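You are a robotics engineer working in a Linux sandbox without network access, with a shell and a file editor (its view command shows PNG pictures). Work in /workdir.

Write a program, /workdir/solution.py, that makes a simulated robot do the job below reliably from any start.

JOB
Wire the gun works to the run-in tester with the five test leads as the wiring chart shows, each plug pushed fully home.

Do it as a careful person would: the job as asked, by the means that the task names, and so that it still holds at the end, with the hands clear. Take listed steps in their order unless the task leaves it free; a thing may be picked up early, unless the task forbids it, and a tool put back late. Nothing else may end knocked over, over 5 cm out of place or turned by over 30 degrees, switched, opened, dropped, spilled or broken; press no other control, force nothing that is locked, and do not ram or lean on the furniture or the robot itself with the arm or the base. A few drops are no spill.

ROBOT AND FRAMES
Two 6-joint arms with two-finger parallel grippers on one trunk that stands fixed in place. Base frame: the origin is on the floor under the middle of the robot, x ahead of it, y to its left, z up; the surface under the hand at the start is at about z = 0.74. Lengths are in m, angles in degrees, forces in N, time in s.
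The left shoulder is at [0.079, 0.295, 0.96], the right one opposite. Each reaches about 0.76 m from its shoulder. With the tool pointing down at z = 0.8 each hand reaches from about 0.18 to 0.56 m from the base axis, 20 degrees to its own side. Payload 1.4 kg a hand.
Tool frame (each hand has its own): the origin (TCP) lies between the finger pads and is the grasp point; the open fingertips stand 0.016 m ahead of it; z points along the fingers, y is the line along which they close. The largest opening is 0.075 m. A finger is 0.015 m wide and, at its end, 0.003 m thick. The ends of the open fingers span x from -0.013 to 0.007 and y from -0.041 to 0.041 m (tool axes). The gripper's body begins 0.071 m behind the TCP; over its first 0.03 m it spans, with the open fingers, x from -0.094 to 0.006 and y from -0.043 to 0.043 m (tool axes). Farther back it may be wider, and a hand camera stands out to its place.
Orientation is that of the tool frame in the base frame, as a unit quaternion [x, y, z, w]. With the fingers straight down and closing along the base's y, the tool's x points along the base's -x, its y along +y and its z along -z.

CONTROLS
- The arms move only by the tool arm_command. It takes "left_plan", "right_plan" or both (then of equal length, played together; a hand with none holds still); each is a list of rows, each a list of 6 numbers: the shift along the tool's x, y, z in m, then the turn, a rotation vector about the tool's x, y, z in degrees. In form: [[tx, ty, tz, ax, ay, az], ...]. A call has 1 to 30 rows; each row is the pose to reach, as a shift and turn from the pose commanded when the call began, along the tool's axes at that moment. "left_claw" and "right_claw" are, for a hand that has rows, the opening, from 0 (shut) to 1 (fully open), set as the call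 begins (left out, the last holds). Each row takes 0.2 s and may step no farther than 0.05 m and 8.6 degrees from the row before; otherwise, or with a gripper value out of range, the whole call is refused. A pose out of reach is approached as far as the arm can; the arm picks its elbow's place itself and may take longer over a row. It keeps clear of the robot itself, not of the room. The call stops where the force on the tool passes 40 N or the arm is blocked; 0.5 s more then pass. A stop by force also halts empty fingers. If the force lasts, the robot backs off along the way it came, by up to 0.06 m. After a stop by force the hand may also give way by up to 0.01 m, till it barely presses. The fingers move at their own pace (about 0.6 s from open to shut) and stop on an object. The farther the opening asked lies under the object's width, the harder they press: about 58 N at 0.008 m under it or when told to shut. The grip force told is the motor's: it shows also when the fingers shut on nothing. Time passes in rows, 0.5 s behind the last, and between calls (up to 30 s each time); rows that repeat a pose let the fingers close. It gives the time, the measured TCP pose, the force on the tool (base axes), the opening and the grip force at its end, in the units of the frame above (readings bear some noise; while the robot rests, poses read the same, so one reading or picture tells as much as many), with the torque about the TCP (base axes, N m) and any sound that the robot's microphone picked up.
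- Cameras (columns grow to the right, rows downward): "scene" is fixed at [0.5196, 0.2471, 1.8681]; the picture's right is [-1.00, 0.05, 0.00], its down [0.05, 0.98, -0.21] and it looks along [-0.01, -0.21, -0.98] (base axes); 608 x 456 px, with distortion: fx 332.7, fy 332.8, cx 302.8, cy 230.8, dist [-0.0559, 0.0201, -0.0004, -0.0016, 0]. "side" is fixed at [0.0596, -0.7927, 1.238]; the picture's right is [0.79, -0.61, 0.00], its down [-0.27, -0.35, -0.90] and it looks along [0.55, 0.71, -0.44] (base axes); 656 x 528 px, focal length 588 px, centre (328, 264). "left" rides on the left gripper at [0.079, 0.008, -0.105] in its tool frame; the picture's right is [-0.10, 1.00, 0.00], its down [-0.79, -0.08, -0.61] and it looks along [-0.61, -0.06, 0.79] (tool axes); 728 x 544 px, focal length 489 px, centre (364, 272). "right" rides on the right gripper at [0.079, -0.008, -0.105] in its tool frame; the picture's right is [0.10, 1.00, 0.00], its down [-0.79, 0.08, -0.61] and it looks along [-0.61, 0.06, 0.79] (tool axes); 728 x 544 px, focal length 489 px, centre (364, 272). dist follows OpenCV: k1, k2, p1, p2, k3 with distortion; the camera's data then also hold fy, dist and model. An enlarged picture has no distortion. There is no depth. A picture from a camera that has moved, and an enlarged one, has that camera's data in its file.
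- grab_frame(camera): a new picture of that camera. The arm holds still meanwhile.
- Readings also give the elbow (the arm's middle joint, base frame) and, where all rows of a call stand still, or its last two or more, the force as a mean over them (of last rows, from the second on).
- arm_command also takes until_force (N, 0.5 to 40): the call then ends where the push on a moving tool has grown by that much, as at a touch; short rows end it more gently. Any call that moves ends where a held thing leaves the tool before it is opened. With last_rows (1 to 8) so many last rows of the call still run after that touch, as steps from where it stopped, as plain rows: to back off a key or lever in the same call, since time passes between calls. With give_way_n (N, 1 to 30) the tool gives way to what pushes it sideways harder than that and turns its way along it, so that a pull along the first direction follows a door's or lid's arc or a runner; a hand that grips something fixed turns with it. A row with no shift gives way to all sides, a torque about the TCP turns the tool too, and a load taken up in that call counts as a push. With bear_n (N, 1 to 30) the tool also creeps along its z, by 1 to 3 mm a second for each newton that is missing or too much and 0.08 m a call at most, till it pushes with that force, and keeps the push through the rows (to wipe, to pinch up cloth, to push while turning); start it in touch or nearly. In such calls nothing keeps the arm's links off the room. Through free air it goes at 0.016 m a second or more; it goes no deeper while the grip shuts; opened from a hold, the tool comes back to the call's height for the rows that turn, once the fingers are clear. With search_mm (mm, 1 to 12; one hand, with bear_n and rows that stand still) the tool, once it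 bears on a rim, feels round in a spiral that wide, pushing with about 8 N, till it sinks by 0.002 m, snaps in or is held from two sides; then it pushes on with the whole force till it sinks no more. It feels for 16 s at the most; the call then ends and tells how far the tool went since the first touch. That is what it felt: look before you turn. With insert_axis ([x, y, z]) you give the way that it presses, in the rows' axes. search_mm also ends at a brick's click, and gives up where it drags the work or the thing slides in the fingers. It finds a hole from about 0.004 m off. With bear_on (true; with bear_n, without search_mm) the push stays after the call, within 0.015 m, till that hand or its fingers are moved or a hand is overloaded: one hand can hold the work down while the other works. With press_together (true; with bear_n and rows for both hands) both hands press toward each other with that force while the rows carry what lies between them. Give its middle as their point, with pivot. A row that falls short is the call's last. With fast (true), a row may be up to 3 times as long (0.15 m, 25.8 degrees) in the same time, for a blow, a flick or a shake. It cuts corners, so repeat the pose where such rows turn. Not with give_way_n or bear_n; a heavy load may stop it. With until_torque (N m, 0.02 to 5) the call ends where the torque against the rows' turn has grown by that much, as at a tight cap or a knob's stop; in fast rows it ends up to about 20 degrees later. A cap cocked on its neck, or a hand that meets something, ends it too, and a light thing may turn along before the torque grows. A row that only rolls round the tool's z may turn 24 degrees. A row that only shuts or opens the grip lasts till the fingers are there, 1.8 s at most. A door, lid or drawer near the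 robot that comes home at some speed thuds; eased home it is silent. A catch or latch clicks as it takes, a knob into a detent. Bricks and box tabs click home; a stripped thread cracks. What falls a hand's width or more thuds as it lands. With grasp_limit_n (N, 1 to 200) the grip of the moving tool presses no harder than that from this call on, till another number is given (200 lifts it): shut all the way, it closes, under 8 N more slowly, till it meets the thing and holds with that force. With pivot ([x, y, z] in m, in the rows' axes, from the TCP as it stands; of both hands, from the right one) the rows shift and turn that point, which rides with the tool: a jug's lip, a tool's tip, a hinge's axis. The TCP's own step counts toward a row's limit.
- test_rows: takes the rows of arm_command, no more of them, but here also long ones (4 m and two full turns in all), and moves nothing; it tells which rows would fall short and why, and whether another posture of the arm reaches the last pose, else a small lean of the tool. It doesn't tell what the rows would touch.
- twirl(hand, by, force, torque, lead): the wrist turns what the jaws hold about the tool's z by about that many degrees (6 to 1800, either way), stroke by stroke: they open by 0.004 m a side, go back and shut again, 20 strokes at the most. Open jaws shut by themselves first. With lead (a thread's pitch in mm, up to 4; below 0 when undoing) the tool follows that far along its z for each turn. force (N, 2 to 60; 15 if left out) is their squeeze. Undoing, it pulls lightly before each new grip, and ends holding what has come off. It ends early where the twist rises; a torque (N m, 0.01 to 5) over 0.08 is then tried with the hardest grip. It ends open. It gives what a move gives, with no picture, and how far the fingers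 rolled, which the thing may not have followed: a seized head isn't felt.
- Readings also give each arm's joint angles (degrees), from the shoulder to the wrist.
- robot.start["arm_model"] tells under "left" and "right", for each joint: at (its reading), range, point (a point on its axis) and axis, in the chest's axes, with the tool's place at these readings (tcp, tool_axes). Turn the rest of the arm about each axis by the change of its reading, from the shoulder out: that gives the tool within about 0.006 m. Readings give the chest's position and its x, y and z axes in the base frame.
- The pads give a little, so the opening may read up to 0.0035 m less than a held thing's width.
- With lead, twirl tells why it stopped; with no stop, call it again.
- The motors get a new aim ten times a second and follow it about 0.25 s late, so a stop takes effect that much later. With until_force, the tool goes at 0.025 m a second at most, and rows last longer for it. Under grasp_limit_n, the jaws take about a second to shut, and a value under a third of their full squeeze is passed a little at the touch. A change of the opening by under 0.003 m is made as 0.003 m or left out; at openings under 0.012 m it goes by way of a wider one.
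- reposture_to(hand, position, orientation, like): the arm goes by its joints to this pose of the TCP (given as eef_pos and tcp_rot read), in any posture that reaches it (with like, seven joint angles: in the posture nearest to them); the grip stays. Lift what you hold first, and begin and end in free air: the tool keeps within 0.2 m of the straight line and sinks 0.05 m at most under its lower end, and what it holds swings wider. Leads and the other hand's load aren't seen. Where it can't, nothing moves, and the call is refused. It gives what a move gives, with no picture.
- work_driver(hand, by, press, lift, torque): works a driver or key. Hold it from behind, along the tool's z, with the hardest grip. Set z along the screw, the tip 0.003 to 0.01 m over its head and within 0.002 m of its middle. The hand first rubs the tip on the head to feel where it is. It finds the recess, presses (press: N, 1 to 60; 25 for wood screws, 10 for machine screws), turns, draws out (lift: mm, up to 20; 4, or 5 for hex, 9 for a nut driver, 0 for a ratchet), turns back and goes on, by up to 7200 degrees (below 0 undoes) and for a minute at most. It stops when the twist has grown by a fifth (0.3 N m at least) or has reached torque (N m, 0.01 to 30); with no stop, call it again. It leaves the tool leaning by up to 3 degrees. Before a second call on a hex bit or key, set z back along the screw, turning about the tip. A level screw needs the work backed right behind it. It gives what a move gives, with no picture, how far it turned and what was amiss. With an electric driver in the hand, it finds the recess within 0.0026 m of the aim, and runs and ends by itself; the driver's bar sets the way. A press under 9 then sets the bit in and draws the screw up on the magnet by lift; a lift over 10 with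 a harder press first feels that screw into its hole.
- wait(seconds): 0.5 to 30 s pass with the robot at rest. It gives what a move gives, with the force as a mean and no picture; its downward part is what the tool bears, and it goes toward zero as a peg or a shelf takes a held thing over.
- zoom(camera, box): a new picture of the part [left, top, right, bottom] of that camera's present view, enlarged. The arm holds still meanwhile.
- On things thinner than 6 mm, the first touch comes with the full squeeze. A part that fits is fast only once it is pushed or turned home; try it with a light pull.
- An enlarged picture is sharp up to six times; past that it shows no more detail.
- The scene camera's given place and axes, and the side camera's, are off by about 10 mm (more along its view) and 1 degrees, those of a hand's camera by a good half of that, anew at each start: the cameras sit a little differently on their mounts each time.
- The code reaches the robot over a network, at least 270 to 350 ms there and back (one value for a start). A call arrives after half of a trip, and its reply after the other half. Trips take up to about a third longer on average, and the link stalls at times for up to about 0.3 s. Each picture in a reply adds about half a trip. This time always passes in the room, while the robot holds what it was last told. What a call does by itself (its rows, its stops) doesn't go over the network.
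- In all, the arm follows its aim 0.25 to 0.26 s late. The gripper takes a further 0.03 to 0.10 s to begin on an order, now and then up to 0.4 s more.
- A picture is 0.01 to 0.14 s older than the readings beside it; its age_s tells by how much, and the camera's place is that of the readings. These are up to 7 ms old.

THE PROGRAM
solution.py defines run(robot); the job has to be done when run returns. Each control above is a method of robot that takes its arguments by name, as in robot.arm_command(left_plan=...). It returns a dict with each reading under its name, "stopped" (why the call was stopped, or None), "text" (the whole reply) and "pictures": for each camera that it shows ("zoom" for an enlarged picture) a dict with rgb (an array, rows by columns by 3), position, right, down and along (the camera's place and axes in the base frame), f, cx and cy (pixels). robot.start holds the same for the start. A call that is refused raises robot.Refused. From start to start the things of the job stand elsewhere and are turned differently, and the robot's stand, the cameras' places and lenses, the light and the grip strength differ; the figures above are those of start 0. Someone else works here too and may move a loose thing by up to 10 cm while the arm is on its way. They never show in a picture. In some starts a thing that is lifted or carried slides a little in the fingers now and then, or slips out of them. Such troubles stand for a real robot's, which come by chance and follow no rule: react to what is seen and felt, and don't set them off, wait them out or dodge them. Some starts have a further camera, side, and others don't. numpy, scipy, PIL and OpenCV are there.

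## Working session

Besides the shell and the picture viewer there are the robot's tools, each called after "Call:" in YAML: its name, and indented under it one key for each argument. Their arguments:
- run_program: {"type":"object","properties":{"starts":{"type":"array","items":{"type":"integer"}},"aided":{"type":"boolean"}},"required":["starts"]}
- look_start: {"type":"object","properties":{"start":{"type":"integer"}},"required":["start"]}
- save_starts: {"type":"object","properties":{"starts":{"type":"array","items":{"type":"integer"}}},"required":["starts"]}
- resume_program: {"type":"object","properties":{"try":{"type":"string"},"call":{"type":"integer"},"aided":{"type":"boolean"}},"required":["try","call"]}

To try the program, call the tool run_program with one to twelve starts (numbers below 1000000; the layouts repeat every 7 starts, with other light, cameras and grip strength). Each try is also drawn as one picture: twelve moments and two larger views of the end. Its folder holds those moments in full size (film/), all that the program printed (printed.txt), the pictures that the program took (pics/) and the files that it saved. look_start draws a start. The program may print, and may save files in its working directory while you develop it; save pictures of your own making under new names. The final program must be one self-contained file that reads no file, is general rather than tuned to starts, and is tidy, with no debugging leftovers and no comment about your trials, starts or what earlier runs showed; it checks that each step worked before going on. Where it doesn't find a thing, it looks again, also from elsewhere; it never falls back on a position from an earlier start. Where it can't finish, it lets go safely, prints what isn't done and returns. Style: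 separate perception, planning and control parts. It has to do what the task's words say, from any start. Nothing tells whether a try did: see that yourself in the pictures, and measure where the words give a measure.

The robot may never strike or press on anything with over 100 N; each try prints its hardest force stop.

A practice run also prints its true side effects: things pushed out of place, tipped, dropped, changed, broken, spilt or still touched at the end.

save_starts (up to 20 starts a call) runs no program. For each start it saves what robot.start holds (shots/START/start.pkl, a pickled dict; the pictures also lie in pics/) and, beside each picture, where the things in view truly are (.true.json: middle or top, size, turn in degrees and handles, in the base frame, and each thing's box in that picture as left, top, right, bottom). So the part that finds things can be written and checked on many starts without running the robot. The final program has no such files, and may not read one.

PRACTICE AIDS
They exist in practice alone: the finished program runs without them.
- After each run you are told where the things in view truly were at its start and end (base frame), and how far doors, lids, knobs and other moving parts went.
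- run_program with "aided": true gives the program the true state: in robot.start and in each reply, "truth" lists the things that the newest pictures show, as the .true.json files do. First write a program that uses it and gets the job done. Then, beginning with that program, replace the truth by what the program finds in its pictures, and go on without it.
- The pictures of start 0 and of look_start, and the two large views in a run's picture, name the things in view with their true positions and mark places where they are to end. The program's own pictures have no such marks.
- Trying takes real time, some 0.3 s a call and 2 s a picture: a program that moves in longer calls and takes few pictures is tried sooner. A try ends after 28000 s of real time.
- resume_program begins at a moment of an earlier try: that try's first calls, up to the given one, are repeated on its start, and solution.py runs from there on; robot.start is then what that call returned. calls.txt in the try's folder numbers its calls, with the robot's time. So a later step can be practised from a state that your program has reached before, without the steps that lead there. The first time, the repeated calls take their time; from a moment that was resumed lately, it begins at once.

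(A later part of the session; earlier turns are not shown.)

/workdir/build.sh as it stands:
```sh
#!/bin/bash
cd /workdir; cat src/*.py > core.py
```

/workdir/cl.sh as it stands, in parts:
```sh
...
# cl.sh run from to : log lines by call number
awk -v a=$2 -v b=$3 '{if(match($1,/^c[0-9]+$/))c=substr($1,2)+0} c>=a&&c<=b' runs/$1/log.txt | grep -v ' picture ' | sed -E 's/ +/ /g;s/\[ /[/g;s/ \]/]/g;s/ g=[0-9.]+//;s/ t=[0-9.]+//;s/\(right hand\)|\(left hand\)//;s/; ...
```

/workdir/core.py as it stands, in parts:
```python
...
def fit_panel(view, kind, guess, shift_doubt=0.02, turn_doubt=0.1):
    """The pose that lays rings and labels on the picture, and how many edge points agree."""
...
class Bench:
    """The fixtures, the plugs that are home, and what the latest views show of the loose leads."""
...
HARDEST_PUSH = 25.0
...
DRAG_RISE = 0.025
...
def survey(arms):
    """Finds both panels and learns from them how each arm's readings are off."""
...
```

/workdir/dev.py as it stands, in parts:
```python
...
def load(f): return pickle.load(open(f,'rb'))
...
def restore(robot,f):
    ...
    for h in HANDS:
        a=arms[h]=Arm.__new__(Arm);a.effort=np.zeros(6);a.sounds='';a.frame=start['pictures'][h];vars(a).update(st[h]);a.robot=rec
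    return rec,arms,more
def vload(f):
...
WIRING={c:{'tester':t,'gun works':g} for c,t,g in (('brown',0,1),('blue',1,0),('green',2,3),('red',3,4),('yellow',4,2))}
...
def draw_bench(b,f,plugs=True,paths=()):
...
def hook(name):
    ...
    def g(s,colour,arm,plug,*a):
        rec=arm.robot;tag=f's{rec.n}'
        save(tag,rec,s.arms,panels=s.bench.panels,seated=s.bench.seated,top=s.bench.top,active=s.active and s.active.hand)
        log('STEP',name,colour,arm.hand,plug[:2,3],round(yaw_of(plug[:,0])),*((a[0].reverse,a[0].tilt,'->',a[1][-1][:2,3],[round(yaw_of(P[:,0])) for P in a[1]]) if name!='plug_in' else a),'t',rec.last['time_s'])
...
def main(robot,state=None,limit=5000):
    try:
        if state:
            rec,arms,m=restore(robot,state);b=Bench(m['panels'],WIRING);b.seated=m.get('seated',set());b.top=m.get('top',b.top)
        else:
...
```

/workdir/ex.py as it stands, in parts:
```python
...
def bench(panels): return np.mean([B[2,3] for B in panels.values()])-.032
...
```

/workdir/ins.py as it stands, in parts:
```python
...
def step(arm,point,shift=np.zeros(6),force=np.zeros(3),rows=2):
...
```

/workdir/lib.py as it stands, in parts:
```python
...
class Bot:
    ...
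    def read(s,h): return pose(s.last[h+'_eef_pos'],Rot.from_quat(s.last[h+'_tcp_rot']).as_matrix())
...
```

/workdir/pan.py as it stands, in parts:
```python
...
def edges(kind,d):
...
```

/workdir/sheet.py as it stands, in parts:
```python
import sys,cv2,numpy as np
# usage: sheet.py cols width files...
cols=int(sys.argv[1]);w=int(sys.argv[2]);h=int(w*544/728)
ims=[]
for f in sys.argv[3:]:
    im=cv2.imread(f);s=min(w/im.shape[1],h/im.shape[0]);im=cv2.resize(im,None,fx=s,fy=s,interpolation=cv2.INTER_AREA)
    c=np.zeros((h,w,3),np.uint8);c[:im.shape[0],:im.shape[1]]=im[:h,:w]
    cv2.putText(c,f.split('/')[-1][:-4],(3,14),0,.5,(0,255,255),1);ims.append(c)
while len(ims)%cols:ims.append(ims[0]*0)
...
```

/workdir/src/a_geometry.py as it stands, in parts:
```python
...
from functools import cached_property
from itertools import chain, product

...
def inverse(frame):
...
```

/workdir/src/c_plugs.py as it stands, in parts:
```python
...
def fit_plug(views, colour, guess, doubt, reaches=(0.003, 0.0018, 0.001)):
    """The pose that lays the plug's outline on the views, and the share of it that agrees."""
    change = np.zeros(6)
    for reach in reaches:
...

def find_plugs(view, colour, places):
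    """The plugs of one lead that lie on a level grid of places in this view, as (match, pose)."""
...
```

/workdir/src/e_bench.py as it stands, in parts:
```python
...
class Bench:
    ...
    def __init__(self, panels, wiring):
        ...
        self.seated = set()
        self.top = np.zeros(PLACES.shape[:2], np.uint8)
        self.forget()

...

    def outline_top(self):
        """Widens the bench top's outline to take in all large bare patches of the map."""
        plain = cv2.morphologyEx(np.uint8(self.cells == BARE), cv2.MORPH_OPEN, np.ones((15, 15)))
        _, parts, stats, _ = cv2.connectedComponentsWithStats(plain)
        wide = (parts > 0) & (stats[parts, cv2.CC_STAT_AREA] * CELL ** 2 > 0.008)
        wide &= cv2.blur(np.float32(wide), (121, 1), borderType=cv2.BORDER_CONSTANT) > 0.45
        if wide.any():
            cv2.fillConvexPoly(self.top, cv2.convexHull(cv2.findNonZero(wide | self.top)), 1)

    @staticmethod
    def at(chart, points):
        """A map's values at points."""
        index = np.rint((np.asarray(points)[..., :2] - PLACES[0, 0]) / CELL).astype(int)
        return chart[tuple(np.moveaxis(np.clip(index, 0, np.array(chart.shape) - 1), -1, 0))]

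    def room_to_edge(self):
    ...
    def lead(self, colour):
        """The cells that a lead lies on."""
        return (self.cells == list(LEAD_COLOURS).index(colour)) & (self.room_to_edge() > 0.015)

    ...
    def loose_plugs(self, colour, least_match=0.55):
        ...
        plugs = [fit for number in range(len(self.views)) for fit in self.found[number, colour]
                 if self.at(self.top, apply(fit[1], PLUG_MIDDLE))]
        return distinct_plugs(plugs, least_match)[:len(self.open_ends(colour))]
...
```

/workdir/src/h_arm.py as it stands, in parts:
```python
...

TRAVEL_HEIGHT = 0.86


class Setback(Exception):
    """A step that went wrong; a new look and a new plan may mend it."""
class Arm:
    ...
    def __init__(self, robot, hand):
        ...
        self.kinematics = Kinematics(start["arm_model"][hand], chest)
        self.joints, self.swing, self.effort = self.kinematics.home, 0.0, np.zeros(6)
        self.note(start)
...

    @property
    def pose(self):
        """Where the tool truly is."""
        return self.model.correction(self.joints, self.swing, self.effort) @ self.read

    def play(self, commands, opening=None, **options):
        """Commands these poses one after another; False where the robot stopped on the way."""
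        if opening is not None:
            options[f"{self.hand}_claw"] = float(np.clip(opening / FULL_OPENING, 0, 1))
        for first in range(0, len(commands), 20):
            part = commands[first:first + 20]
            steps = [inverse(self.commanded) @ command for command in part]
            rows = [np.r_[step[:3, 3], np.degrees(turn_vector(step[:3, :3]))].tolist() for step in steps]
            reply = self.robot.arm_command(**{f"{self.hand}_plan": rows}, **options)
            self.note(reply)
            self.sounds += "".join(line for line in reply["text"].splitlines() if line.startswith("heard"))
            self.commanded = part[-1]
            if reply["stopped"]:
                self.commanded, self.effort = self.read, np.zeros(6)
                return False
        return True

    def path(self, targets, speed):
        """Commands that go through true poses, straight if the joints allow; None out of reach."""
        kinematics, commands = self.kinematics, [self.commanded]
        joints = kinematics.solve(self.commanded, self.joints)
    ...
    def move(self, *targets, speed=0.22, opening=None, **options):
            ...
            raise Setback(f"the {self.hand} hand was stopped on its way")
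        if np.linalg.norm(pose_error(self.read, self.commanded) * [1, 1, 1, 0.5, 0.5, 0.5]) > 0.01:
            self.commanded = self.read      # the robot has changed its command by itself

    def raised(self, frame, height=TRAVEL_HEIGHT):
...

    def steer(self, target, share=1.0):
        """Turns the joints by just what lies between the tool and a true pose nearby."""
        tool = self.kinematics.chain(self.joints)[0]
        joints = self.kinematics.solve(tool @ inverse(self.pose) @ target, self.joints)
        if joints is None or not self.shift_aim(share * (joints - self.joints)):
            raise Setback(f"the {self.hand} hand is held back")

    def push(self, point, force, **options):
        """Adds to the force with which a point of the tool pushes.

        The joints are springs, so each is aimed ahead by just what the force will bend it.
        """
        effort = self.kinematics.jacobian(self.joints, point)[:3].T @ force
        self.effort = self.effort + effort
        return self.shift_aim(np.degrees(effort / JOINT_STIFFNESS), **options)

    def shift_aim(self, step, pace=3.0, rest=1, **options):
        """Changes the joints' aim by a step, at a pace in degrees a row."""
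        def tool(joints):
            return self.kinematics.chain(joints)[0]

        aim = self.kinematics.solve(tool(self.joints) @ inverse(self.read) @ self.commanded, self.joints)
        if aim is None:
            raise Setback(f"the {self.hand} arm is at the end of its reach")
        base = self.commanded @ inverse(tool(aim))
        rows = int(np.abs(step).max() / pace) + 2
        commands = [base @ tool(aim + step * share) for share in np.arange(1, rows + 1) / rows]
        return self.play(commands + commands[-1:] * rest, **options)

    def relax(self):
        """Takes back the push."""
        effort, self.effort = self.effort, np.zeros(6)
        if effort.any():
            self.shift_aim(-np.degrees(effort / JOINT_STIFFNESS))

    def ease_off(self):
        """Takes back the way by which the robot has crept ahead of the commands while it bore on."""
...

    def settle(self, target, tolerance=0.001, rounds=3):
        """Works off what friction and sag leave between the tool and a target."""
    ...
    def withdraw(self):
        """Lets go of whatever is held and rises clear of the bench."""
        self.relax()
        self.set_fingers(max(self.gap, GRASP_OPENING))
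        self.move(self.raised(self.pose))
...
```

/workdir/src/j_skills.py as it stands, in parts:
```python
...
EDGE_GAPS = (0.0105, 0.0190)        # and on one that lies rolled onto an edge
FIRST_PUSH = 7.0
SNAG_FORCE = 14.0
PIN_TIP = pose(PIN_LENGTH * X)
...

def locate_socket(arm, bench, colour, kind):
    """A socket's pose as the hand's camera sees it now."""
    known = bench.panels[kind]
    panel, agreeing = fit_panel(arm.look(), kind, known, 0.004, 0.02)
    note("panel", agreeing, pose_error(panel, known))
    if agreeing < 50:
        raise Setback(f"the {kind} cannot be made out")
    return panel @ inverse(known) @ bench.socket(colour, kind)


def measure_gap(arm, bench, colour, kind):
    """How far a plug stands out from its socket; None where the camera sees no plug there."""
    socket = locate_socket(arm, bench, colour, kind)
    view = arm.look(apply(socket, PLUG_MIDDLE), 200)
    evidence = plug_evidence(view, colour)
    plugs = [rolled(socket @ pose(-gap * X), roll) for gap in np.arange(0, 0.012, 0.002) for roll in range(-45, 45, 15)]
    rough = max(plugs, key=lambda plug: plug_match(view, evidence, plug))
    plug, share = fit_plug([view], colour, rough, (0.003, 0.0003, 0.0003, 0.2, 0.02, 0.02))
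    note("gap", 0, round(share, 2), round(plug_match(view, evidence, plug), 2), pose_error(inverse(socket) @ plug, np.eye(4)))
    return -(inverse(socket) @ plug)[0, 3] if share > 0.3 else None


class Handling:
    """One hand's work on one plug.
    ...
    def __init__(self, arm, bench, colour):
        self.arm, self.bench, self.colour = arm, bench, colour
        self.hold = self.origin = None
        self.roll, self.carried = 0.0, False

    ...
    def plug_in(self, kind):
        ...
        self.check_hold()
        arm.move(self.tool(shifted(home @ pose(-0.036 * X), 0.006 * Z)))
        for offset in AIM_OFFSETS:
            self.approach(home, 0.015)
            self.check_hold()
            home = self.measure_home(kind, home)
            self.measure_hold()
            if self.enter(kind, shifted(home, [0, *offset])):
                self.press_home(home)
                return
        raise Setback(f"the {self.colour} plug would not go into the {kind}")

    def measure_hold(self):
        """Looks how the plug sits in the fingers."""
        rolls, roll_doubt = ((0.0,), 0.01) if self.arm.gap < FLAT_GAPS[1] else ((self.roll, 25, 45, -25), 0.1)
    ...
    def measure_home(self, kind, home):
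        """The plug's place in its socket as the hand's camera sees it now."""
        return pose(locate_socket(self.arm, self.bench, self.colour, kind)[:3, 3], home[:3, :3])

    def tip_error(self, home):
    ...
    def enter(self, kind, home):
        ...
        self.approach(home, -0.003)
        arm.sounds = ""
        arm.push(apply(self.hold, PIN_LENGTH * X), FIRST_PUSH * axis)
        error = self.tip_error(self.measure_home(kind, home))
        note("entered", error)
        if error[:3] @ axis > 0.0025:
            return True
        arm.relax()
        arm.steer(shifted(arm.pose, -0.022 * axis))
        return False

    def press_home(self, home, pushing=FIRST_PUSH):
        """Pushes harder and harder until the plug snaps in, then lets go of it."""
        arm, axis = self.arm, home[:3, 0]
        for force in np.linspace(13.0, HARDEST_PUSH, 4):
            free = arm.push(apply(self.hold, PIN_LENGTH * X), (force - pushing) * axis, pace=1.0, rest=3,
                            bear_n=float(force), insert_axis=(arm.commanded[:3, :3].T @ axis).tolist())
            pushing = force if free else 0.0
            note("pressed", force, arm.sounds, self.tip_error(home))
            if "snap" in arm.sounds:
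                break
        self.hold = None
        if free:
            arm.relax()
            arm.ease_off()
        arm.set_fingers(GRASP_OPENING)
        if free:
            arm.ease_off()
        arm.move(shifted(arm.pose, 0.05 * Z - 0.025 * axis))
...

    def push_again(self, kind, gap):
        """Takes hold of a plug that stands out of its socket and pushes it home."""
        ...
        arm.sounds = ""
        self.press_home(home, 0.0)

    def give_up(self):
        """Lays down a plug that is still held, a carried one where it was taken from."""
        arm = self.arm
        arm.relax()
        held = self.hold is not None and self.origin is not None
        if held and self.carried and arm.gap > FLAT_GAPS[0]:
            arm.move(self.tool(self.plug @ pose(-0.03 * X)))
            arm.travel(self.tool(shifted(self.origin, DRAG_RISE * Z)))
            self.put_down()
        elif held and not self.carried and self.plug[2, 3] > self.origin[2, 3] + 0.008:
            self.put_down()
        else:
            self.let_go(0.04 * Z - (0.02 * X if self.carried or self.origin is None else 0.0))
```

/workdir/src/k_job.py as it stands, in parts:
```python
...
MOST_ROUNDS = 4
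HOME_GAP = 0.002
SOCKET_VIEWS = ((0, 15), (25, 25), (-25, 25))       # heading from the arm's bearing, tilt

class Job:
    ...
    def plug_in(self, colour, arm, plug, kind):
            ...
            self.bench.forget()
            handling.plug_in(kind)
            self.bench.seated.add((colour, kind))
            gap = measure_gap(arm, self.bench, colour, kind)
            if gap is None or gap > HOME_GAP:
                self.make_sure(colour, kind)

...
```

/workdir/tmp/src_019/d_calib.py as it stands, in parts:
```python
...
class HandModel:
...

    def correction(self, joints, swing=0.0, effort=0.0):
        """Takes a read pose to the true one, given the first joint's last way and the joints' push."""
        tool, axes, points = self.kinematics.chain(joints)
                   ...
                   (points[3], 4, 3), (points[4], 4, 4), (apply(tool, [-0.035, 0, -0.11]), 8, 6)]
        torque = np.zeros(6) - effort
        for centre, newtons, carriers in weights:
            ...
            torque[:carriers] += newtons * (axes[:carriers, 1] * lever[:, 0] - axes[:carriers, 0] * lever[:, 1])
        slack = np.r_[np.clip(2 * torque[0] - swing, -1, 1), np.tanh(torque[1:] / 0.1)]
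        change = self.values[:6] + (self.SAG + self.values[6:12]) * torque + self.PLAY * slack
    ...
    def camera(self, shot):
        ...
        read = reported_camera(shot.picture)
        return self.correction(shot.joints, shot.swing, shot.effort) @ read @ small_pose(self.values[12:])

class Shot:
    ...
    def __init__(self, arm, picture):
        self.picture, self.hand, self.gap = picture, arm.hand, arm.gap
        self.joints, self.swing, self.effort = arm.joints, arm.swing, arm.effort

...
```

```bash
cd /workdir && rm -rf tmp/src_020 && cp -r src tmp/src_020 && python3 - <<'E'
import sys;sys.path.insert(0,'.')
import re
def sub(f,a,b,n=1):
    s=open(f).read();assert s.count(a)>=1,(f,a);assert n!=1 or s.count(a)==1,(f,a,s.count(a));open(f,'w').write(s.replace(a,b))
def cut(f,a,b,new):
    s=open(f).read();i=s.index(a);j=s.index(b,i) if b else len(s);open(f,'w').write(s[:i]+new+s[j:])
f='src/a_geometry.py'
sub(f,'from itertools import chain, product','from itertools import chain, product, takewhile')
f='src/d_calib.py'
sub(f,'def correction(self, joints, swing=0.0, effort=0.0):\n        """Takes a read pose to the true one, given the first joint\'s last way and the joints\' push."""','def correction(self, joints, swing=0.0):\n        """Takes a read pose to the true one, given the way that the first joint last turned."""')
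sub(f,'np.zeros(6) - effort','np.zeros(6)')
sub(f,'np.r_[np.clip(2 * torque[0] - swing, -1, 1), np.tanh','np.r_[-swing, np.tanh')
sub(f,'shot.joints, shot.swing, shot.effort)','shot.joints, shot.swing)')
sub(f,'self.joints, self.swing, self.effort = arm.joints, arm.swing, arm.effort','self.joints, self.swing = arm.joints, arm.swing')
f='src/h_arm.py'
sub(f,'TRAVEL_HEIGHT = 0.86\n','TRAVEL_HEIGHT = 0.86\nHELD_BACK = 0.018           # a hand this far from its command has met something\nTWIST = 8.0\n')
sub(f,'self.joints, self.swing, self.effort = self.kinematics.home, 0.0, np.zeros(6)','self.joints, self.swing = self.kinematics.home, 0.0')
sub(f,'self.joints, self.swing, self.effort) @ self.read','self.joints, self.swing) @ self.read')
cut(f,'    def play(self','    def path(','''    @property
    def lag(self):
        return np.linalg.norm(self.commanded[:3, 3] - self.read[:3, 3])

    def play(self, commands, opening=None, **options):
        """Commands these poses one after another; False where the robot stopped on the way."""
        if opening is not None:
            options[f"{self.hand}_claw"] = float(np.clip(opening / FULL_OPENING, 0, 1))
        while commands:
            steps = [inverse(self.commanded) @ command for command in commands[:30]]
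            rows = [[*step[:3, 3], *np.degrees(turn_vector(step[:3, :3]))] for step in steps]
            rows = np.array(list(takewhile(lambda row: np.linalg.norm(row[3:]) < 160, rows))).tolist()
            reply = self.robot.arm_command(**{f"{self.hand}_plan": rows}, **options)
            self.note(reply)
            self.sounds += "".join(line for line in reply["text"].splitlines() if line.startswith("heard"))
            self.commanded, commands = commands[len(rows) - 1], commands[len(rows):]
            fell_short = "out of reach" in reply["text"] and self.lag > 0.007
            failed = reply["stopped"] or fell_short and (commands or self.lag > HELD_BACK)
            if failed or fell_short:
                self.commanded = self.read
            if failed:
                return False
        return True

''')
sub(f,'''        if np.linalg.norm(pose_error(self.read, self.commanded) * [1, 1, 1, 0.5, 0.5, 0.5]) > 0.01:
            self.commanded = self.read      # the robot has changed its command by itself
''','''        self.give_way()

    def give_way(self):
        """Takes the strain off a hand that is held back; tells whether it was."""
        if self.lag < HELD_BACK:
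            return False
        self.play(line(self.commanded, self.read, 0.15) + [self.read])
        if self.lag > HELD_BACK / 2:
            self.commanded = self.read
        return True
''')
cut(f,'    def steer(self','    def settle(','''    def steer(self, target, share=1.0):
        """Turns the joints by just what lies between the tool and a true pose nearby."""
        tool = self.kinematics.chain(self.joints)[0]
        joints = self.kinematics.solve(tool @ inverse(self.pose) @ target, self.joints)
        if joints is None or not self.shift_aim([share * (joints - self.joints)], 3.0) or self.give_way():
            raise Setback(f"the {self.hand} hand is held back")

    def press(self, point, axis, force, advance=0.0):
        """Pushes a point of the tool along an axis, twisting to and fro against binding, and eases off.

        The joints are springs, so each is aimed ahead by just what the force will bend it.
        """
        jacobian = self.kinematics.jacobian(self.joints, point)
        bend = np.degrees(jacobian[:3].T @ axis * force / JOINT_STIFFNESS)
        twist = np.linalg.solve(jacobian, np.r_[0, 0, 0, TWIST * axis])
        ahead = np.degrees(np.linalg.solve(jacobian, np.r_[advance * axis, 0, 0, 0]))
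        self.shift_aim([ahead + bend + way * twist for way in (1, -1, 1, -1)] + [ahead], 6.0)

    def shift_aim(self, steps, pace):
        """Aims the joints at each of these steps from their present aim, at a pace in degrees a row."""
        def tool(joints):
            return self.kinematics.chain(joints)[0]

        aim = self.kinematics.solve(tool(self.joints) @ inverse(self.read) @ self.commanded, self.joints)
        if aim is None:
            raise Setback(f"the {self.hand} arm is at the end of its reach")
        base, commands = self.commanded @ inverse(tool(aim)), []
        lowest, highest = (self.kinematics.limits + [2.0, -2.0]).T
        aims = [aim] + [np.clip(aim + step, np.minimum(lowest, aim), np.maximum(highest, aim)) for step in steps]
        for start, end in zip(aims, aims[1:]):
            change = pose_error(tool(end), tool(start))
            rows = max(int(max(np.degrees(np.linalg.norm(change[3:])), 200 * np.linalg.norm(change[:3])) / pace) + 1, 2)
            commands += [base @ tool(joints) for joints in np.linspace(start, end, rows + 1)[1:]]
        return self.play(commands + commands[-1:])

''')
sub(f,'        self.relax()\n','')
f='src/j_skills.py'
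sub(f,'FIRST_PUSH = 7.0\n','FIRST_PUSH = 8.0\nPUSHES = (15.0, 18.0, 21.0, HARDEST_PUSH)\n')
cut(f,'def locate_socket','class Handling','''def locate_socket(arm, bench, colour, kind):
    """A socket's pose as the hand's camera sees it now; None where its panel cannot be made out."""
    known, view, fits = bench.panels[kind], arm.look(), []
    for y, z in product((0.0, -0.004, 0.004), repeat=2):
        fits.append(fit_panel(view, kind, known @ pose([0, y, z]), 0.004, 0.02))
        if fits[-1][1] > 110:
            break
    panel, agreeing = max(fits, key=lambda fit: fit[1])
    note("panel", agreeing, pose_error(panel, known))
    return panel @ inverse(known) @ bench.socket(colour, kind) if agreeing > 45 else None


def measure_gap(arm, bench, colour, kind):
    """How far a plug stands out from its socket; None where the camera sees no plug there."""
    socket = locate_socket(arm, bench, colour, kind)
    if socket is None:
        socket = bench.socket(colour, kind)
    return plug_gap(arm.look(apply(socket, PLUG_MIDDLE), 200), colour, socket)


''')
cut(f,'        arm.move(self.tool(shifted(home @ pose(-0.036','    def measure_hold','''        arm.move(self.tool(shifted(home @ pose(-0.036 * X), 0.006 * Z)))
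        home = self.measure_home(kind, home)
        for offset in AIM_OFFSETS:
            self.approach(home, 0.015)
            self.check_hold()
            home = self.measure_home(kind, home)
            self.measure_hold()
            if self.enter(kind, shifted(home, [0, *offset])):
                self.bench.seated.add((self.colour, kind))
                return self.press_home(home)
        raise Setback(f"the {self.colour} plug would not go into the {kind}")

''')
sub(f,'''        """The plug's place in its socket as the hand's camera sees it now."""
        return pose(locate_socket(self.arm, self.bench, self.colour, kind)[:3, 3], home[:3, :3])
''','''        """The plug's place in its socket, corrected by what the hand's camera sees now."""
        socket = locate_socket(self.arm, self.bench, self.colour, kind)
        return home if socket is None else pose(socket[:3, 3], home[:3, :3])
''')
cut(f,'        arm.sounds = ""\n        arm.push(','    def push_again','''        arm.sounds = ""
        self.press(home, FIRST_PUSH, 0.008)
        if "snap" in arm.sounds:
            return True
        self.check_hold()
        self.measure_hold()
        error = self.tip_error(self.measure_home(kind, home))
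        note("entered", error)
        if error[:3] @ axis > 0.003:
            return True
        arm.move(shifted(arm.pose, -0.022 * axis))
        return False

    def press(self, home, force, advance=0.0):
        self.arm.press(apply(self.hold, PIN_LENGTH / 2 * X), home[:3, 0], force, advance)
        note("pressed", force, self.arm.sounds, self.tip_error(home))

    def press_home(self, home):
        """Pushes harder and harder until the plug snaps in, and lets go; tells whether it snapped."""
        self.carried = False
        for force in PUSHES:
            if "snap" not in self.arm.sounds:
                self.press(home, force, 0.003 * (force == PUSHES[0]))
        self.let_go(0.05 * Z - 0.025 * home[:3, 0])
        return "snap" in self.arm.sounds

''')
sub(f,'self.press_home(home, 0.0)','self.press_home(home)')
cut(f,'    def give_up',None,'''    def give_up(self):
        """Lays down a plug that is still held, a carried one where it was taken from."""
        arm = self.arm
        held = self.hold is not None and self.origin is not None
        if held and self.carried and arm.gap > FLAT_GAPS[0]:
            arm.move(self.tool(self.plug @ pose(-0.03 * X)))
            arm.travel(self.tool(shifted(self.origin, DRAG_RISE * Z)))
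            self.put_down()
        elif held and not self.carried and self.plug[2, 3] > self.origin[2, 3] + 0.008:
            self.put_down()
        else:
            self.let_go(0.04 * Z - (0.02 * X if self.carried or self.origin is None else 0.0))
''')
sub(f,'        self.carried = False\n        for force','        self.origin = None\n        for force')
f='src/c_plugs.py'
sub(f,'def find_plugs(','''def plug_gap(view, colour, socket):
    """How far a plug stands out from a socket; None where the view shows no plug there."""
    evidence, fits = plug_evidence(view, colour), []
    for roll in range(-45, 45, 15):
        plugs = [rolled(socket @ pose(-gap * X), roll) for gap in np.arange(0, 0.012, 0.002)]
        rough = max(plugs, key=lambda plug: plug_match(view, evidence, plug))
        fits.append(fit_plug([view], colour, rough, (0.003, 0.0003, 0.0003, 0.2, 0.02, 0.02)))
    plug, share = max(fits, key=lambda fit: fit[1])
    note("gap", 0, round(share, 2), round(plug_match(view, evidence, plug), 2), pose_error(inverse(socket) @ plug, np.eye(4)))
    return -(inverse(socket) @ plug)[0, 3] if share > 0.3 and plug_match(view, evidence, plug) > 0.2 else None


def find_plugs(''')
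f='src/k_job.py'
sub(f,'HOME_GAP = 0.002\n','HOME_GAP = 0.0009\nROUGH_GAP = 0.0025          # what a look from above and behind can tell\n')
sub(f,'''            handling.plug_in(kind)
            self.bench.seated.add((colour, kind))
            gap = measure_gap(arm, self.bench, colour, kind)
            if gap is None or gap > HOME_GAP:
''','''            gap = measure_gap(arm, self.bench, colour, kind) if handling.plug_in(kind) else None
            if gap is None or gap > ROUGH_GAP:
''')
sub('dev.py',"a.effort=np.zeros(6);","")
E
./build.sh; cat > tmp/gp.py <<'E'
import sys;sys.path.insert(0,'/workdir')
from dev import *
import glob
core.note=lambda *w:print('   ',*map(fmt,w))
for run,k,colour,kind in (('020_start0',470,'blue','tester'),('020_start3',191,'red','tester'),('020_start3',265,'green','gun works'),('020_start3',47,'brown','gun works'),('020_start2',86,'red','gun works'),('020_start2',395,'red','gun works'),('020_start4',377,'green','gun works'),('020_start4',380,'green','gun works'),('020_start4',334,'green','gun works')):
    m=load(f'runs/{run}/survey.state')[3];b=Bench(m['panels'],WIRING);v,_=vload(f'runs/{run}/p{k-1:03d}.pkl');p,n=fit_panel(v,kind,b.panels[kind],.004,.02)
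    s=p@inverse(b.panels[kind])@b.socket(colour,kind);v,_=vload(f'runs/{run}/p{k:03d}.pkl');t=time.time();print(run,k,plug_gap(v,colour,s),round(time.time()-t,2))
class FA:
    def __init__(s,v):s.v=v
    def look(s):return s.v
m=load('runs/020_start6/survey.state')[3];b=Bench(m['panels'],WIRING)
for k,c,kind in ((105,'red','gun works'),(237,'brown','gun works'),(380,'brown','gun works'),(429,'brown','tester'),(431,'brown','tester')):
    t=time.time();locate_socket(FA(vload(f'runs/020_start6/p{k:03d}.pkl')[0]),b,c,kind);print(k,round(time.time()-t,2))
E
OMP_NUM_THREADS=1 python3 tmp/gp.py
```

```text
    gap 0 0.93 0.92 [-1.5  0.1 -0.   0.3 -0.1  0.4]
020_start0 470 0.001525041149354367 0.08
    gap 0 0.92 0.87 [ 0.6 -0.1 -0.3 -0.4  0.4  1. ]
020_start3 191 -0.0006250973846212982 0.07
    gap 0 0.9 0.87 [-0.7  0.1 -0.1  1.4  0.6 -0.2]
020_start3 265 0.0007072638371912743 0.07
    gap 0 0.92 0.56 [ 0.6  0.1 -0.3  0.7  0.2 -0.1]
020_start3 47 -0.0006274845988744615 0.07
    gap 0 0.93 0.85 [-1.6 -0.1 -0.2  0.2 -1.   0.2]
020_start2 86 0.0015538974312811482 0.07
    gap 0 0.91 0.92 [-0.6  0.1 -0.1 -2.4  0.6  0.3]
020_start2 395 0.000643351897251121 0.07
    gap 0 0.81 0.83 [-3.2 -0.  -0.1 -1.9  0.8 -0. ]
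020_start4 377 0.0032187046929935126 0.07
    gap 0 0.82 0.83 [ 0.3  0.  -0.1 -0.7  1.3 -0.3]
020_start4 380 -0.000291419032578788 0.07
    gap 0 0.0 -0.61 [  0.   0.   0. -45.  -0.  -0.]
020_start4 334 None 0.05
    panel 140 [-5.4 -2.1 -4.7 -0.5  1.1 -0.4]
105 0.07
    panel 117 [-4.2 -3.  -2.5 -0.7  1.1 -0.2]
237 0.07
    panel 91 [-3.  -3.2 -2.4 -0.7  0.8 -0. ]
380 0.31
    panel 59 [-1.4 -0.1  0.2  0.   0.1 -0. ]
429 0.29
    panel 48 [-2.1 -3.6 -1.6 -0.6  0.2 -0.2]
431 0.29
```

```bash
cd /workdir && cat sub.py && python3 - <<'E'
import sys;sys.path.insert(0,'.')
def sub(f,a,b,n=1):
    s=open(f).read();assert s.count(a)>=1,(f,a);assert n!=1 or s.count(a)==1,(f,a,s.count(a));open(f,'w').write(s.replace(a,b))
def cut(f,a,b,new):
    s=open(f).read();i=s.index(a);j=s.index(b,i) if b else len(s);open(f,'w').write(s[:i]+new+s[j:])
f='src/k_job.py'
sub(f,'HOME_GAP = 0.0009\nROUGH_GAP = 0.0025          # what a look from above and behind can tell\n','HOME_GAP = 0.001\n')
sub(f,'gap > ROUGH_GAP','gap > HOME_GAP')
f='src/e_bench.py'
sub(f,"        self.top = np.zeros(PLACES.shape[:2], np.uint8)\n","        self.top, self.floor = np.zeros((2, *PLACES.shape[:2]), np.uint8)\n")
cut(f,'    def outline_top','    @staticmethod','''    def outline_top(self):
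        """Widens the bench top to take in all large bare patches, less the strips of floor at its edges."""
        plain = cv2.morphologyEx(np.uint8(self.cells == BARE), cv2.MORPH_OPEN, np.ones((15, 15)))
        _, parts, stats, _ = cv2.connectedComponentsWithStats(plain)
        wide = (parts > 0) & (stats[parts, cv2.CC_STAT_AREA] * CELL ** 2 > 0.008)
        wide &= cv2.blur(np.float32(wide), (121, 1), borderType=cv2.BORDER_CONSTANT) > 0.45
        if wide.any():
            cv2.fillConvexPoly(self.top, cv2.convexHull(cv2.findNonZero(wide | self.top)), 1)
        covered = np.uint8((self.cells > BARE) & (self.room_to_edge() < 0.04))
        for strip, reach in (((5, 41), (1, 121)), ((41, 5), (121, 1))):
            strips = cv2.morphologyEx(covered, cv2.MORPH_OPEN, np.ones(strip), borderValue=0)
            self.floor |= cv2.dilate(strips, np.ones(reach))
        self.top[self.floor > 0] = 0

''')
sub(f,"(self.room_to_edge() > 0.015)","(self.room_to_edge() > 0.008)")
sub(f,"if self.at(self.top, apply(fit[1], PLUG_MIDDLE))]","if self.at(self.room_to_edge(), apply(fit[1], PLUG_MIDDLE)) > 0.003]")
sub('dev.py',"top=s.bench.top,","top=s.bench.top,floor=s.bench.floor,")
sub('dev.py',"b.top=m.get('top',b.top)","b.top=m.get('top',b.top);b.floor=m.get('floor',b.floor)")
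E
./build.sh; cat tmp/pl2.py | head -30
```

```text
def sub(f,a,b):
    f='/workdir/'+f;s=open(f).read();assert a in s,(f,a);open(f,'w').write(s.replace(a,b))
def cut(f,a,b,new):
    f='/workdir/'+f;s=open(f).read();i=s.index(a);j=s.index(b,i) if b else len(s);open(f,'w').write(s[:i]+new+s[j:])
import sys;sys.path.insert(0,'/workdir')
from dev import *
def state_bench(run,call,n=10):
    L=open(f'runs/{run}/log.txt').read().split('\n');i=[k for k,l in enumerate(L) if f'STATE s{call} ' in l][0]
    pics=[int(l.split()[-1]) for l in L[:i] if 'picture' in l][-n:]
    rec,arms,m=restore(FakeRobot(),f'runs/{run}/s{call}.state');b=Bench(m['panels'],WIRING);b.seated=m['seated']
    for k in pics:
        v,d=vload(f'runs/{run}/p{k:03d}.pkl')
        for part in gripper_parts(d['shot'].gap)[:-1]: v.hide(part,d['tool'])
        v.hidden=cv2.dilate(v.hidden,np.ones((3,3)));b.absorb(v)
    b.outline_top();return list(arms.values()),b
if __name__=='__main__':
    arms,b=state_bench('019_start0',940);c='green'
    plugs=[p for _,p in b.loose_plugs(c)];t=time.time()
    st=b.free_stretches(c,plugs[0]);print([(apply(s,PLUG_MIDDLE)[:2].round(2),round(l,2)) for s,l in st])
    plan=plan_pull(b,c,plugs[0],st,arms);print(time.time()-t,plan[0].hand,plan[2].tilt,plan[2].reverse)
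    draw_bench(b,'tmp/a.png',True,[[plan[1][:3,3]]+[P[:3,3] for P in plan[3]]])
```

```bash
cd /workdir && python3 - <<'E'
from sub import *
f='src/e_bench.py'
cut(f,'        covered = np.uint8(','    @staticmethod','''        covered = np.uint8((self.cells > BARE) & (self.room_to_edge() < 0.04))
        for strip in (np.ones((5, 41)), np.ones((41, 5))):
            self.floor |= cv2.morphologyEx(covered, cv2.MORPH_OPEN, strip, borderValue=0)
        self.floor[wide] = 0
        self.top[self.floor > 0] = 0

''')
E
./build.sh; cat > tmp/t1.py <<'E'
from pl2 import *
for i,(run,call) in enumerate((('020_start0',507),('020_start1',525),('020_start2',867),('020_start5',758))):
    arms,b=state_bench(run,call,14 if call==867 else 10);b.top|=load(f'runs/{run}/s{call}.state')[3]['top'];b.outline_top()
    print([(round(m,2),p[:2,3]) for m,p in b.loose_plugs('green')]);draw_bench(b,f'tmp/m{i}.png')
ims=[cv2.imread(f'tmp/m{i}.png') for i in range(4)];cv2.imwrite('tmp/a.png',cv2.resize(np.vstack([np.hstack(ims[:2]),np.hstack(ims[2:])]),None,fx=.75,fy=.75,interpolation=cv2.INTER_AREA))
E
OMP_NUM_THREADS=1 PYTHONPATH=tmp python3 tmp/t1.py
```

```text
Traceback (most recent call last):
  File "/workdir/tmp/t1.py", line 1, in <module>
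    from pl2 import *
  File "/workdir/tmp/pl2.py", line 2, in <module>
    from dev import *
  File "/workdir/dev.py", line 3, in <module>
    import core
  File "/workdir/core.py", line 7, in <module>
    import cv2
ModuleNotFoundError: No module named 'cv2'
```

View /workdir/tmp/a.png

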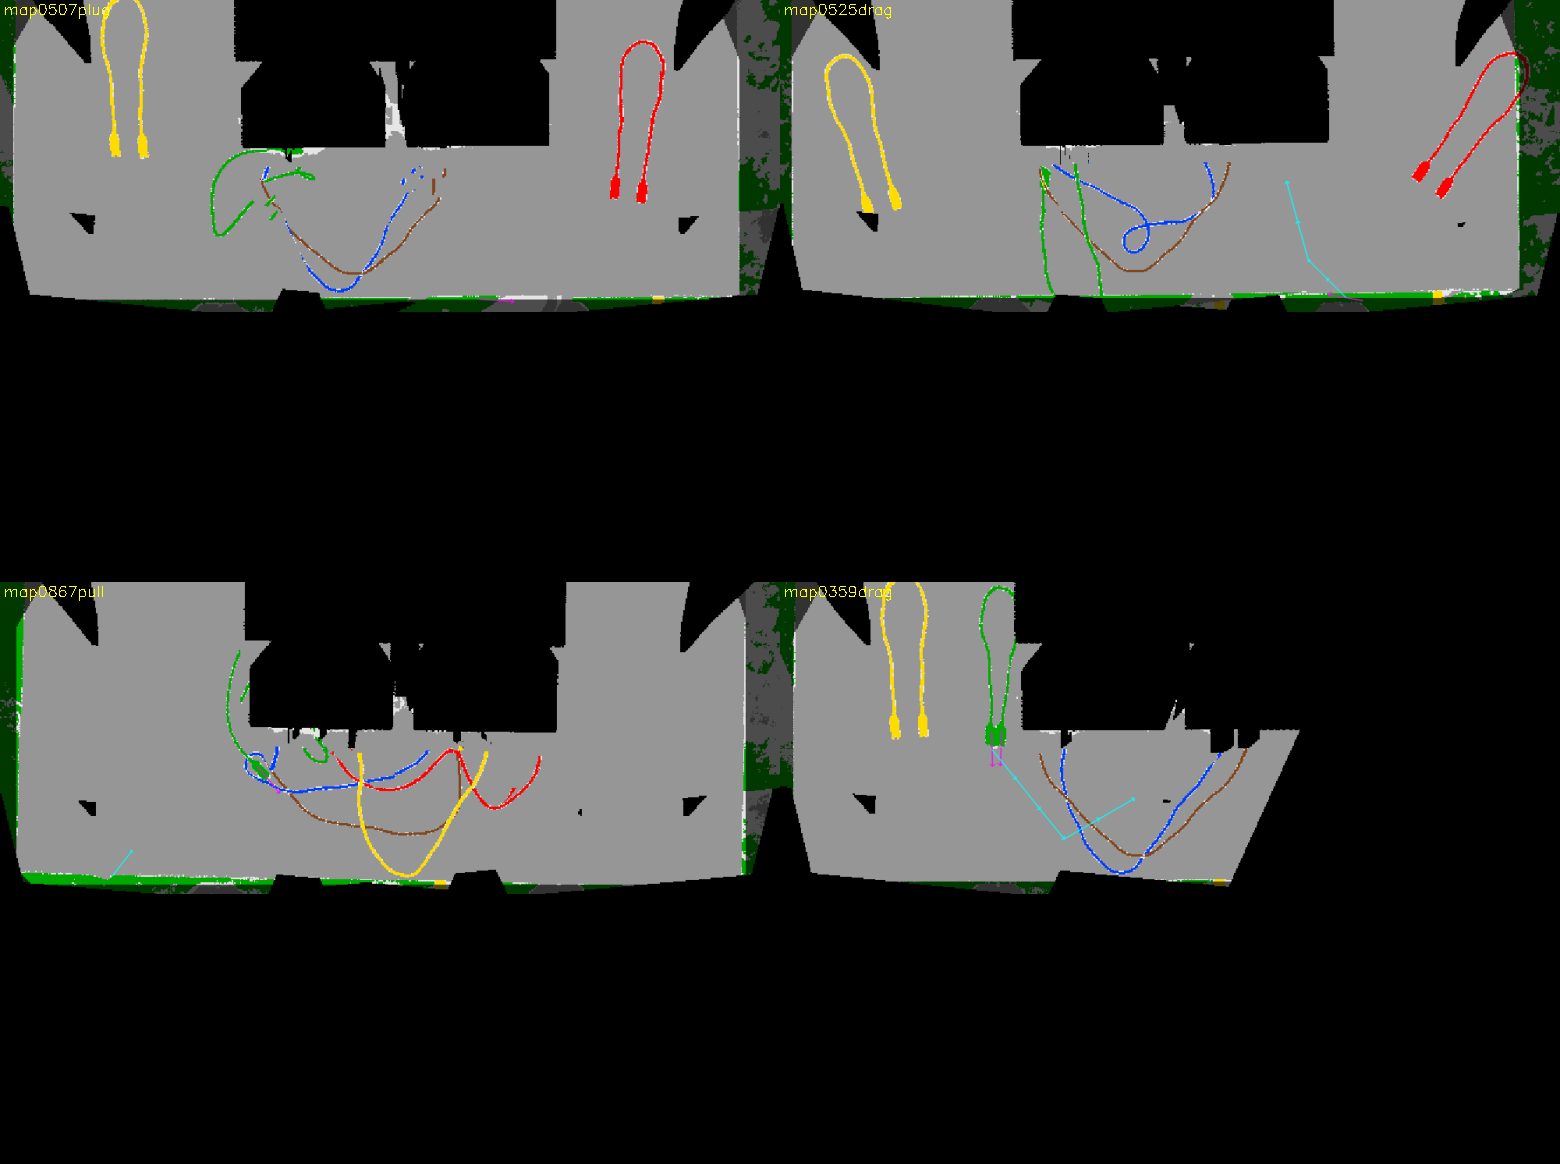

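```bash
cd /workdir && OMP_NUM_THREADS=1 python3 tmp/t1.py
```

```text
[]
[]
[(np.float64(0.88), array([0.3823, 0.2081]))]
[]
```

```bash
cd /workdir && cat runs/020_start*/log.txt | grep '^PRINT' | sed -E 's/(brown|blue|green|red|yellow)/C/;s/(left|right)/H/' | sort | uniq -c | sort -rn; ./st.sh 020_start5 020_start6 020_start2 | cut -c1-130
```

```text
     23 PRINT Trying again, as the H hand was stopped on its way.
     15 PRINT Left for later, as no plug of the C lead can be taken.
     14 PRINT Trying again, as the gun works cannot be made out.
      9 PRINT Trying again, as the C lead is no longer where it was.
      6 PRINT Trying again, as the C plug has moved out of reach.
      5 PRINT Trying again, as the C plug is no longer where it was.
      3 PRINT Trying again, as the H arm is at the end of its reach.
      3 PRINT Left for later, as the C lead would not go into the tester.
      3 PRINT Left for later, as the C lead would not go into the gun works.
      2 PRINT Beginning anew, as the H hand was stopped on its way.
      1 PRINT Trying again, as the tester cannot be made out.
      1 PRINT Trying again, as the C plug is not properly between the fingers.
      1 PRINT Beginning anew, as the H arm is at the end of its reach.
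== 020_start5

77 drag blue L [.38 .25] 155 r22 -> [.39 0.]
104 drag blue L [.39 .00] -120 r12 -> [.35 -.12]
126 drag blue L [.38 -.05] -125 r3 -> [.33 .14]
153 drag blue L [.31 .15] 169 r3 -> [.37 -.04]
177 drag blue L [.36 -.03] -138 r3 -> [.29 .16]
202 drag blue L [.27 .17] 161 r3 -> [.39 -.02]
228 drag blue L [.38 -.01] -138 r12 -> [.33 -.14] < L stopped.>
251 drag blue L [.33 -.11] -136 r3 -> [.35 .12]
277 drag blue L [.32 .12] 159 r3 -> [.37 -.08] <LATER the blue lead would not go into the tester.>
313 drag brown R [.40 -.29] 165 r3 -> [.39 -.12]
338 drag brown L [.38 -.15] 123 r33 -> [.31 0.]
355 IN brown R [.30 .00] 94 gun e7.9 P13! g-0.8
403 drag brown R [.35 -.37] 170 r3 -> [.29 -.04]
418 IN brown R [.29 -.05] 110 tester e7.5 P13! g0.8
471 IN red R [.44 -.54] -80 gun e4.3 P13! g0.6
521 drag red L [.24 -.02] 152 r3 -> [.37 0.1]
539 IN red R [.36 .11] 72 tester e9.2 P13! g0.1
588 drag green L [.44 .35] 169 r3 -> [.31 .06]
606 IN green L [.31 .07] -101 tester e3.7 P13! g0.7
648 drag green L [.37 .49] 147 f3 -> [.27 .18]
675 drag green L [.24 .12] 174 r3 -> [.27 -.12]
690 IN green L [.27 -.12] -131 gun e5.1 P13 P17! g0.2
741 drag yellow L [.33 .50] -167 r3 -> [.53 .34]
758 IN yellow L [.51 .33] -93 tester e5.8 P13 P17 P21 P25 g-2.
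801 IN yellow L [.32 .53] 83 gun e7.9 P13! g-0.9 g-0.1 g0.3 g-0.5 g0.1 g-0.4 g0.2 g0.3 g-1.9
877 drag blue L [.36 -.06] -148 f3 -> [.39 .38] < L stopped.>
903 drag blue L [.33 .13] -158 r3 -> [.39 .44]
918 IN blue L [.39 .34] 87 tester e6.2 P13! g0.8 <LATER no plug of the blue lead can be taken.> g-0.1 g0.2 g-0.5 g-0.1 g-0.4 g-0. 
END [('blue', 'gun')]
== 020_start6

77 drag blue L [.40 .18] 179 r22 -> [.39 -.02]
102 drag blue L [.26 .16] 162 r3 -> [.33 -.04]
116 IN blue L [.33 -.04] -118 tester e7.7 P13! g-0.1
155 drag blue L [.40 -.02] -106 f3 -> [.35 -0.1] < L stopped.>
178 drag blue L [.34 -.09] -124 r3 -> [.27 -.08]
192 IN blue L [.26 -.07] -140 gun e9.6 P13! g0.4
243 drag red R [.35 -.34] -173 r3 -> [.49 -0.5]
258 IN red R [.48 -.49] -97 gun < red plug has moved out of reach.>
273 IN red R [.48 -.49] -97 gun < gun unseen.>
313 IN red R [.49 -.48] -47 gun < gun unseen.>
349 IN red R [.50 -.47] -35 gun < red plug has moved out of reach.>
363 drag red R [.50 -.47] -36 f3 -> [.41 -.54]
378 IN red R [.40 -.53] -59 gun < gun unseen.>
414 IN red R [.41 -.52] -51 gun < gun unseen.>
450 IN red R [.41 -.51] -46 gun < gun unseen.> <LATER the red lead would not go into the gun.>
501 drag green L [.39 .36] -148 r3 -> [.35 .14]
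517 IN green L [.34 .13] -98 tester e7. P13 P17 P21 P25 g-2.2 g-2.3 P13 P17 P21 P25 g-2.3 P13 P17 P21! g0.5
597 pull green L [.35 .21] 167 r12 -> [.26 .24]
620 IN green L [.35 .26] 18 gun e9.5 P13! g1.
680 drag brown R [.46 -.35] 168 r3 -> [.31 -.12]
696 IN brown R [.31 -.12] 116 gun < gun unseen.>
738 IN brown R [.32 -.11] 76 gun < gun unseen.>
788 IN brown R [.32 -.11] 72 gun < gun unseen.>
837 IN brown R [.44 -.29] 24 gun < gun unseen.>
887 IN brown R [.45 -.28] 14 gun < gun unseen.>
931 IN brown R [.35 -.08] 16 gun < gun unseen.>
967 IN brown R [.46 -.28] 17 gun < brown plug has moved out of reach.>
981 IN brown R [.35 -.07] 34 gun < gun unseen.> <LATER the brown lead would not go into the gun.>
1032 drag yellow L [.38 .48] -171 r3 -> [.35 .14]
1047 IN yellow L [.34 .13] -111 tester e9.6 P13! g0.1
1086 IN yellow L [.36 .51] 80 gun e9.1 P13! g0.4 g0.1 g0. g-0. g-0.2 g0.1 g0.1
1156 IN brown R [.46 -.28] 11 gun < gun unseen.>
1198 drag brown R [.43 -.28] 17 f22 -> [.33 -.18]
1214 IN brown R [.33 -.17] 52 gun e5.2 P13! g1.1
1263 drag brown L [.35 -.06] 49 r3 -> [.27 .02] <Beginning anew, as the L stopped.>
1294 drag brown L [.36 .06] 131 r22 -> [.29 .16]
1309 IN brown R [.31 .15] 112 tester < brown plug gone.>
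1337 IN brown R [.31 .15] 112 tester < tester unseen.>
1390 IN brown R [.31 .16] 117 tester < brown plug has moved out of reach.>
1406 IN brown R [.31 .16] 117 tester < brown plug has moved out of reach.>
1422 drag brown L [.31 .16] 118 r3 -> [.27 -.16]
1446 drag brown L [.27 -.14] -147 r3 -> [.27 .16]
1472 drag brown L [.30 .09] 153 r3 -> [.41 .28]
1497 drag brown L [.37 .21] 117 r12 -> [.27 -0.1] <LATER the brown lead would not go into the tester.>
1534 IN red R [.42 -.51] -36 gun
KeyboardInterrupt
== 020_start2

77 drag brown R [.35 -.32] 150 r3 -> [.39 -0.1]
91 IN brown R [.39 -.12] 80 gun e9. P13! g0.8
128 drag brown R [.37 -.43] -155 r3 -> [.35 -.08]
143 IN brown R [.35 -.07] 103 tester e8.5 P13! g0.3
196 drag red R [.36 -.15] 120 r3 -> [.39 0.]
211 IN red R [.39 .00] 92 gun e9.7 P13! g-1.6
250 IN red R [.51 -.53] -65 tester e7.4 P13 P17! g0.4
302 drag blue L [.38 .30] 166 r3 -> [.35 .08]
317 IN blue L [.34 .08] -105 tester e6.4 P13! g0.
355 drag blue L [.41 .35] 179 r3 -> [.27 .12]
380 drag blue L [.27 .13] -136 r3 -> [.27 0.]
404 drag blue L [.28 .04] -116 r3 -> [.35 -0.1]
430 drag blue L [.35 -.05] -94 f12 -> [.27 -.16]
447 IN blue L [.27 -.10] -117 gun e10.3 P13! g0.7
496 drag yellow L [.39 .48] 144 r3 -> [.51 .56]
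519 IN yellow L [.50 .56] 101 tester e6.1 P13! g0.5
559 drag yellow L [.33 .42] 177 r3 -> [.27 .14]
574 IN yellow L [.26 .13] -83 gun e10. P13! g1.4
627 drag green L [.42 .34] 165 r3 -> [.53 0.5]
652 IN green L [.52 0.5] 103 tester e4.9 P13 P17 P21 P25 g-1.9
702 pull green L [.21 .53] 88 f3 -> [.28 .48]
735 pull green L [.21 .55] 89 f3 -> [.28 .48]
768 pull green L [.21 .58] 89 f3 -> [.28 .48]
801 pull green L [.21 .56] 90 f3 -> [.28 .48]
834 pull green L [.21 .59] 88 f3 -> [.28 .48]
867 pull green L [.21 .47] 90 f3 -> [.26 .44] <LATER no plug of the green lead can be taken.> g0. g-0.1 g0.1 g-2. g-0.3 g0. g-2.2 
940 pull green L [.21 .53] 87 f3 -> [.28 .48]
973 pull green L [.21 .56] 90 f3 -> [.28 .48]
1006 pull green L [.21 .58] 89 f3 -> [.28 .48]
1039 pull green L [.21 .59] 88 f3 -> [.28 .48]
1072 pull green L [.21 .47] 90 f3 -> [.26 .44] <LATER no plug of the green lead can be taken.> g0.1 g-0.1 g0.1 g-2. P13 P17 P21 P2
1150 pull green L [.21 .53] 88 f3 -> [.28 .48]
1183 pull green L [.21 .56] 90 f3 -> [.28 .48]
1216 pull green L [.21 .59] 88 f3 -> [.28 .48]
1249 pull green L [.21 .47] 90 f3 -> [.26 .44]
1282 pull green L [.21 .46] 90 f3 -> [.26 .42] <LATER no plug of the green lead can be taken.> g0. g-0.1 g0.2 g-0.7 g-0.4 g0.2 g0.
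1343 pull green L [.21 .53] 87 f3 -> [.28 .48]
1376 pull green L [.21 .55] 90 f3 -> [.28 .48]
1409 pull green L [.21 .47] 90 f3 -> [.26 .44]
1443 pull green L [.21 .46] 90 f3 -> [.26 .42] <LATER no plug of the green lead can be taken.> g0.3 g-0.1 g0.1 g-0.8 g-0.4 g0.2 g0
END [('green', 'gun')]
```

```bash
cd /workdir && cat > maps.py <<'E'
import sys,glob,cv2,numpy as np
# maps.py run cols calls...   (crop of the work area)
run=sys.argv[1];cols=int(sys.argv[2]);ims=[]
for c in sys.argv[3:]:
    r,c=(c.split(':') if ':' in c else (run,c))
    f=glob.glob(f'/workdir/runs/{r}/map{int(c):04d}*.png')[0];im=cv2.imread(f)[40:,30:-30];im=cv2.resize(im,None,fx=.55,fy=.55,interpolation=cv2.INTER_AREA)
    cv2.putText(im,f.split('/')[-1][3:-4],(200,14),0,.5,(0,255,255),1);ims.append(im)
while len(ims)%cols:ims.append(ims[0]*0)
cv2.imwrite('/workdir/tmp/a.png',np.vstack([np.hstack(ims[i:i+cols]) for i in range(0,len(ims),cols)]))
E
python3 maps.py 020_start5 3 77 104 126 153 177 202 228 251 277 877 903 918; cp tmp/a.png tmp/b.png; python3 sheet.py 2 600 shots/5/pics/000_side.png shots/5/pics/000_scene.png
```

```text
(no output)
```

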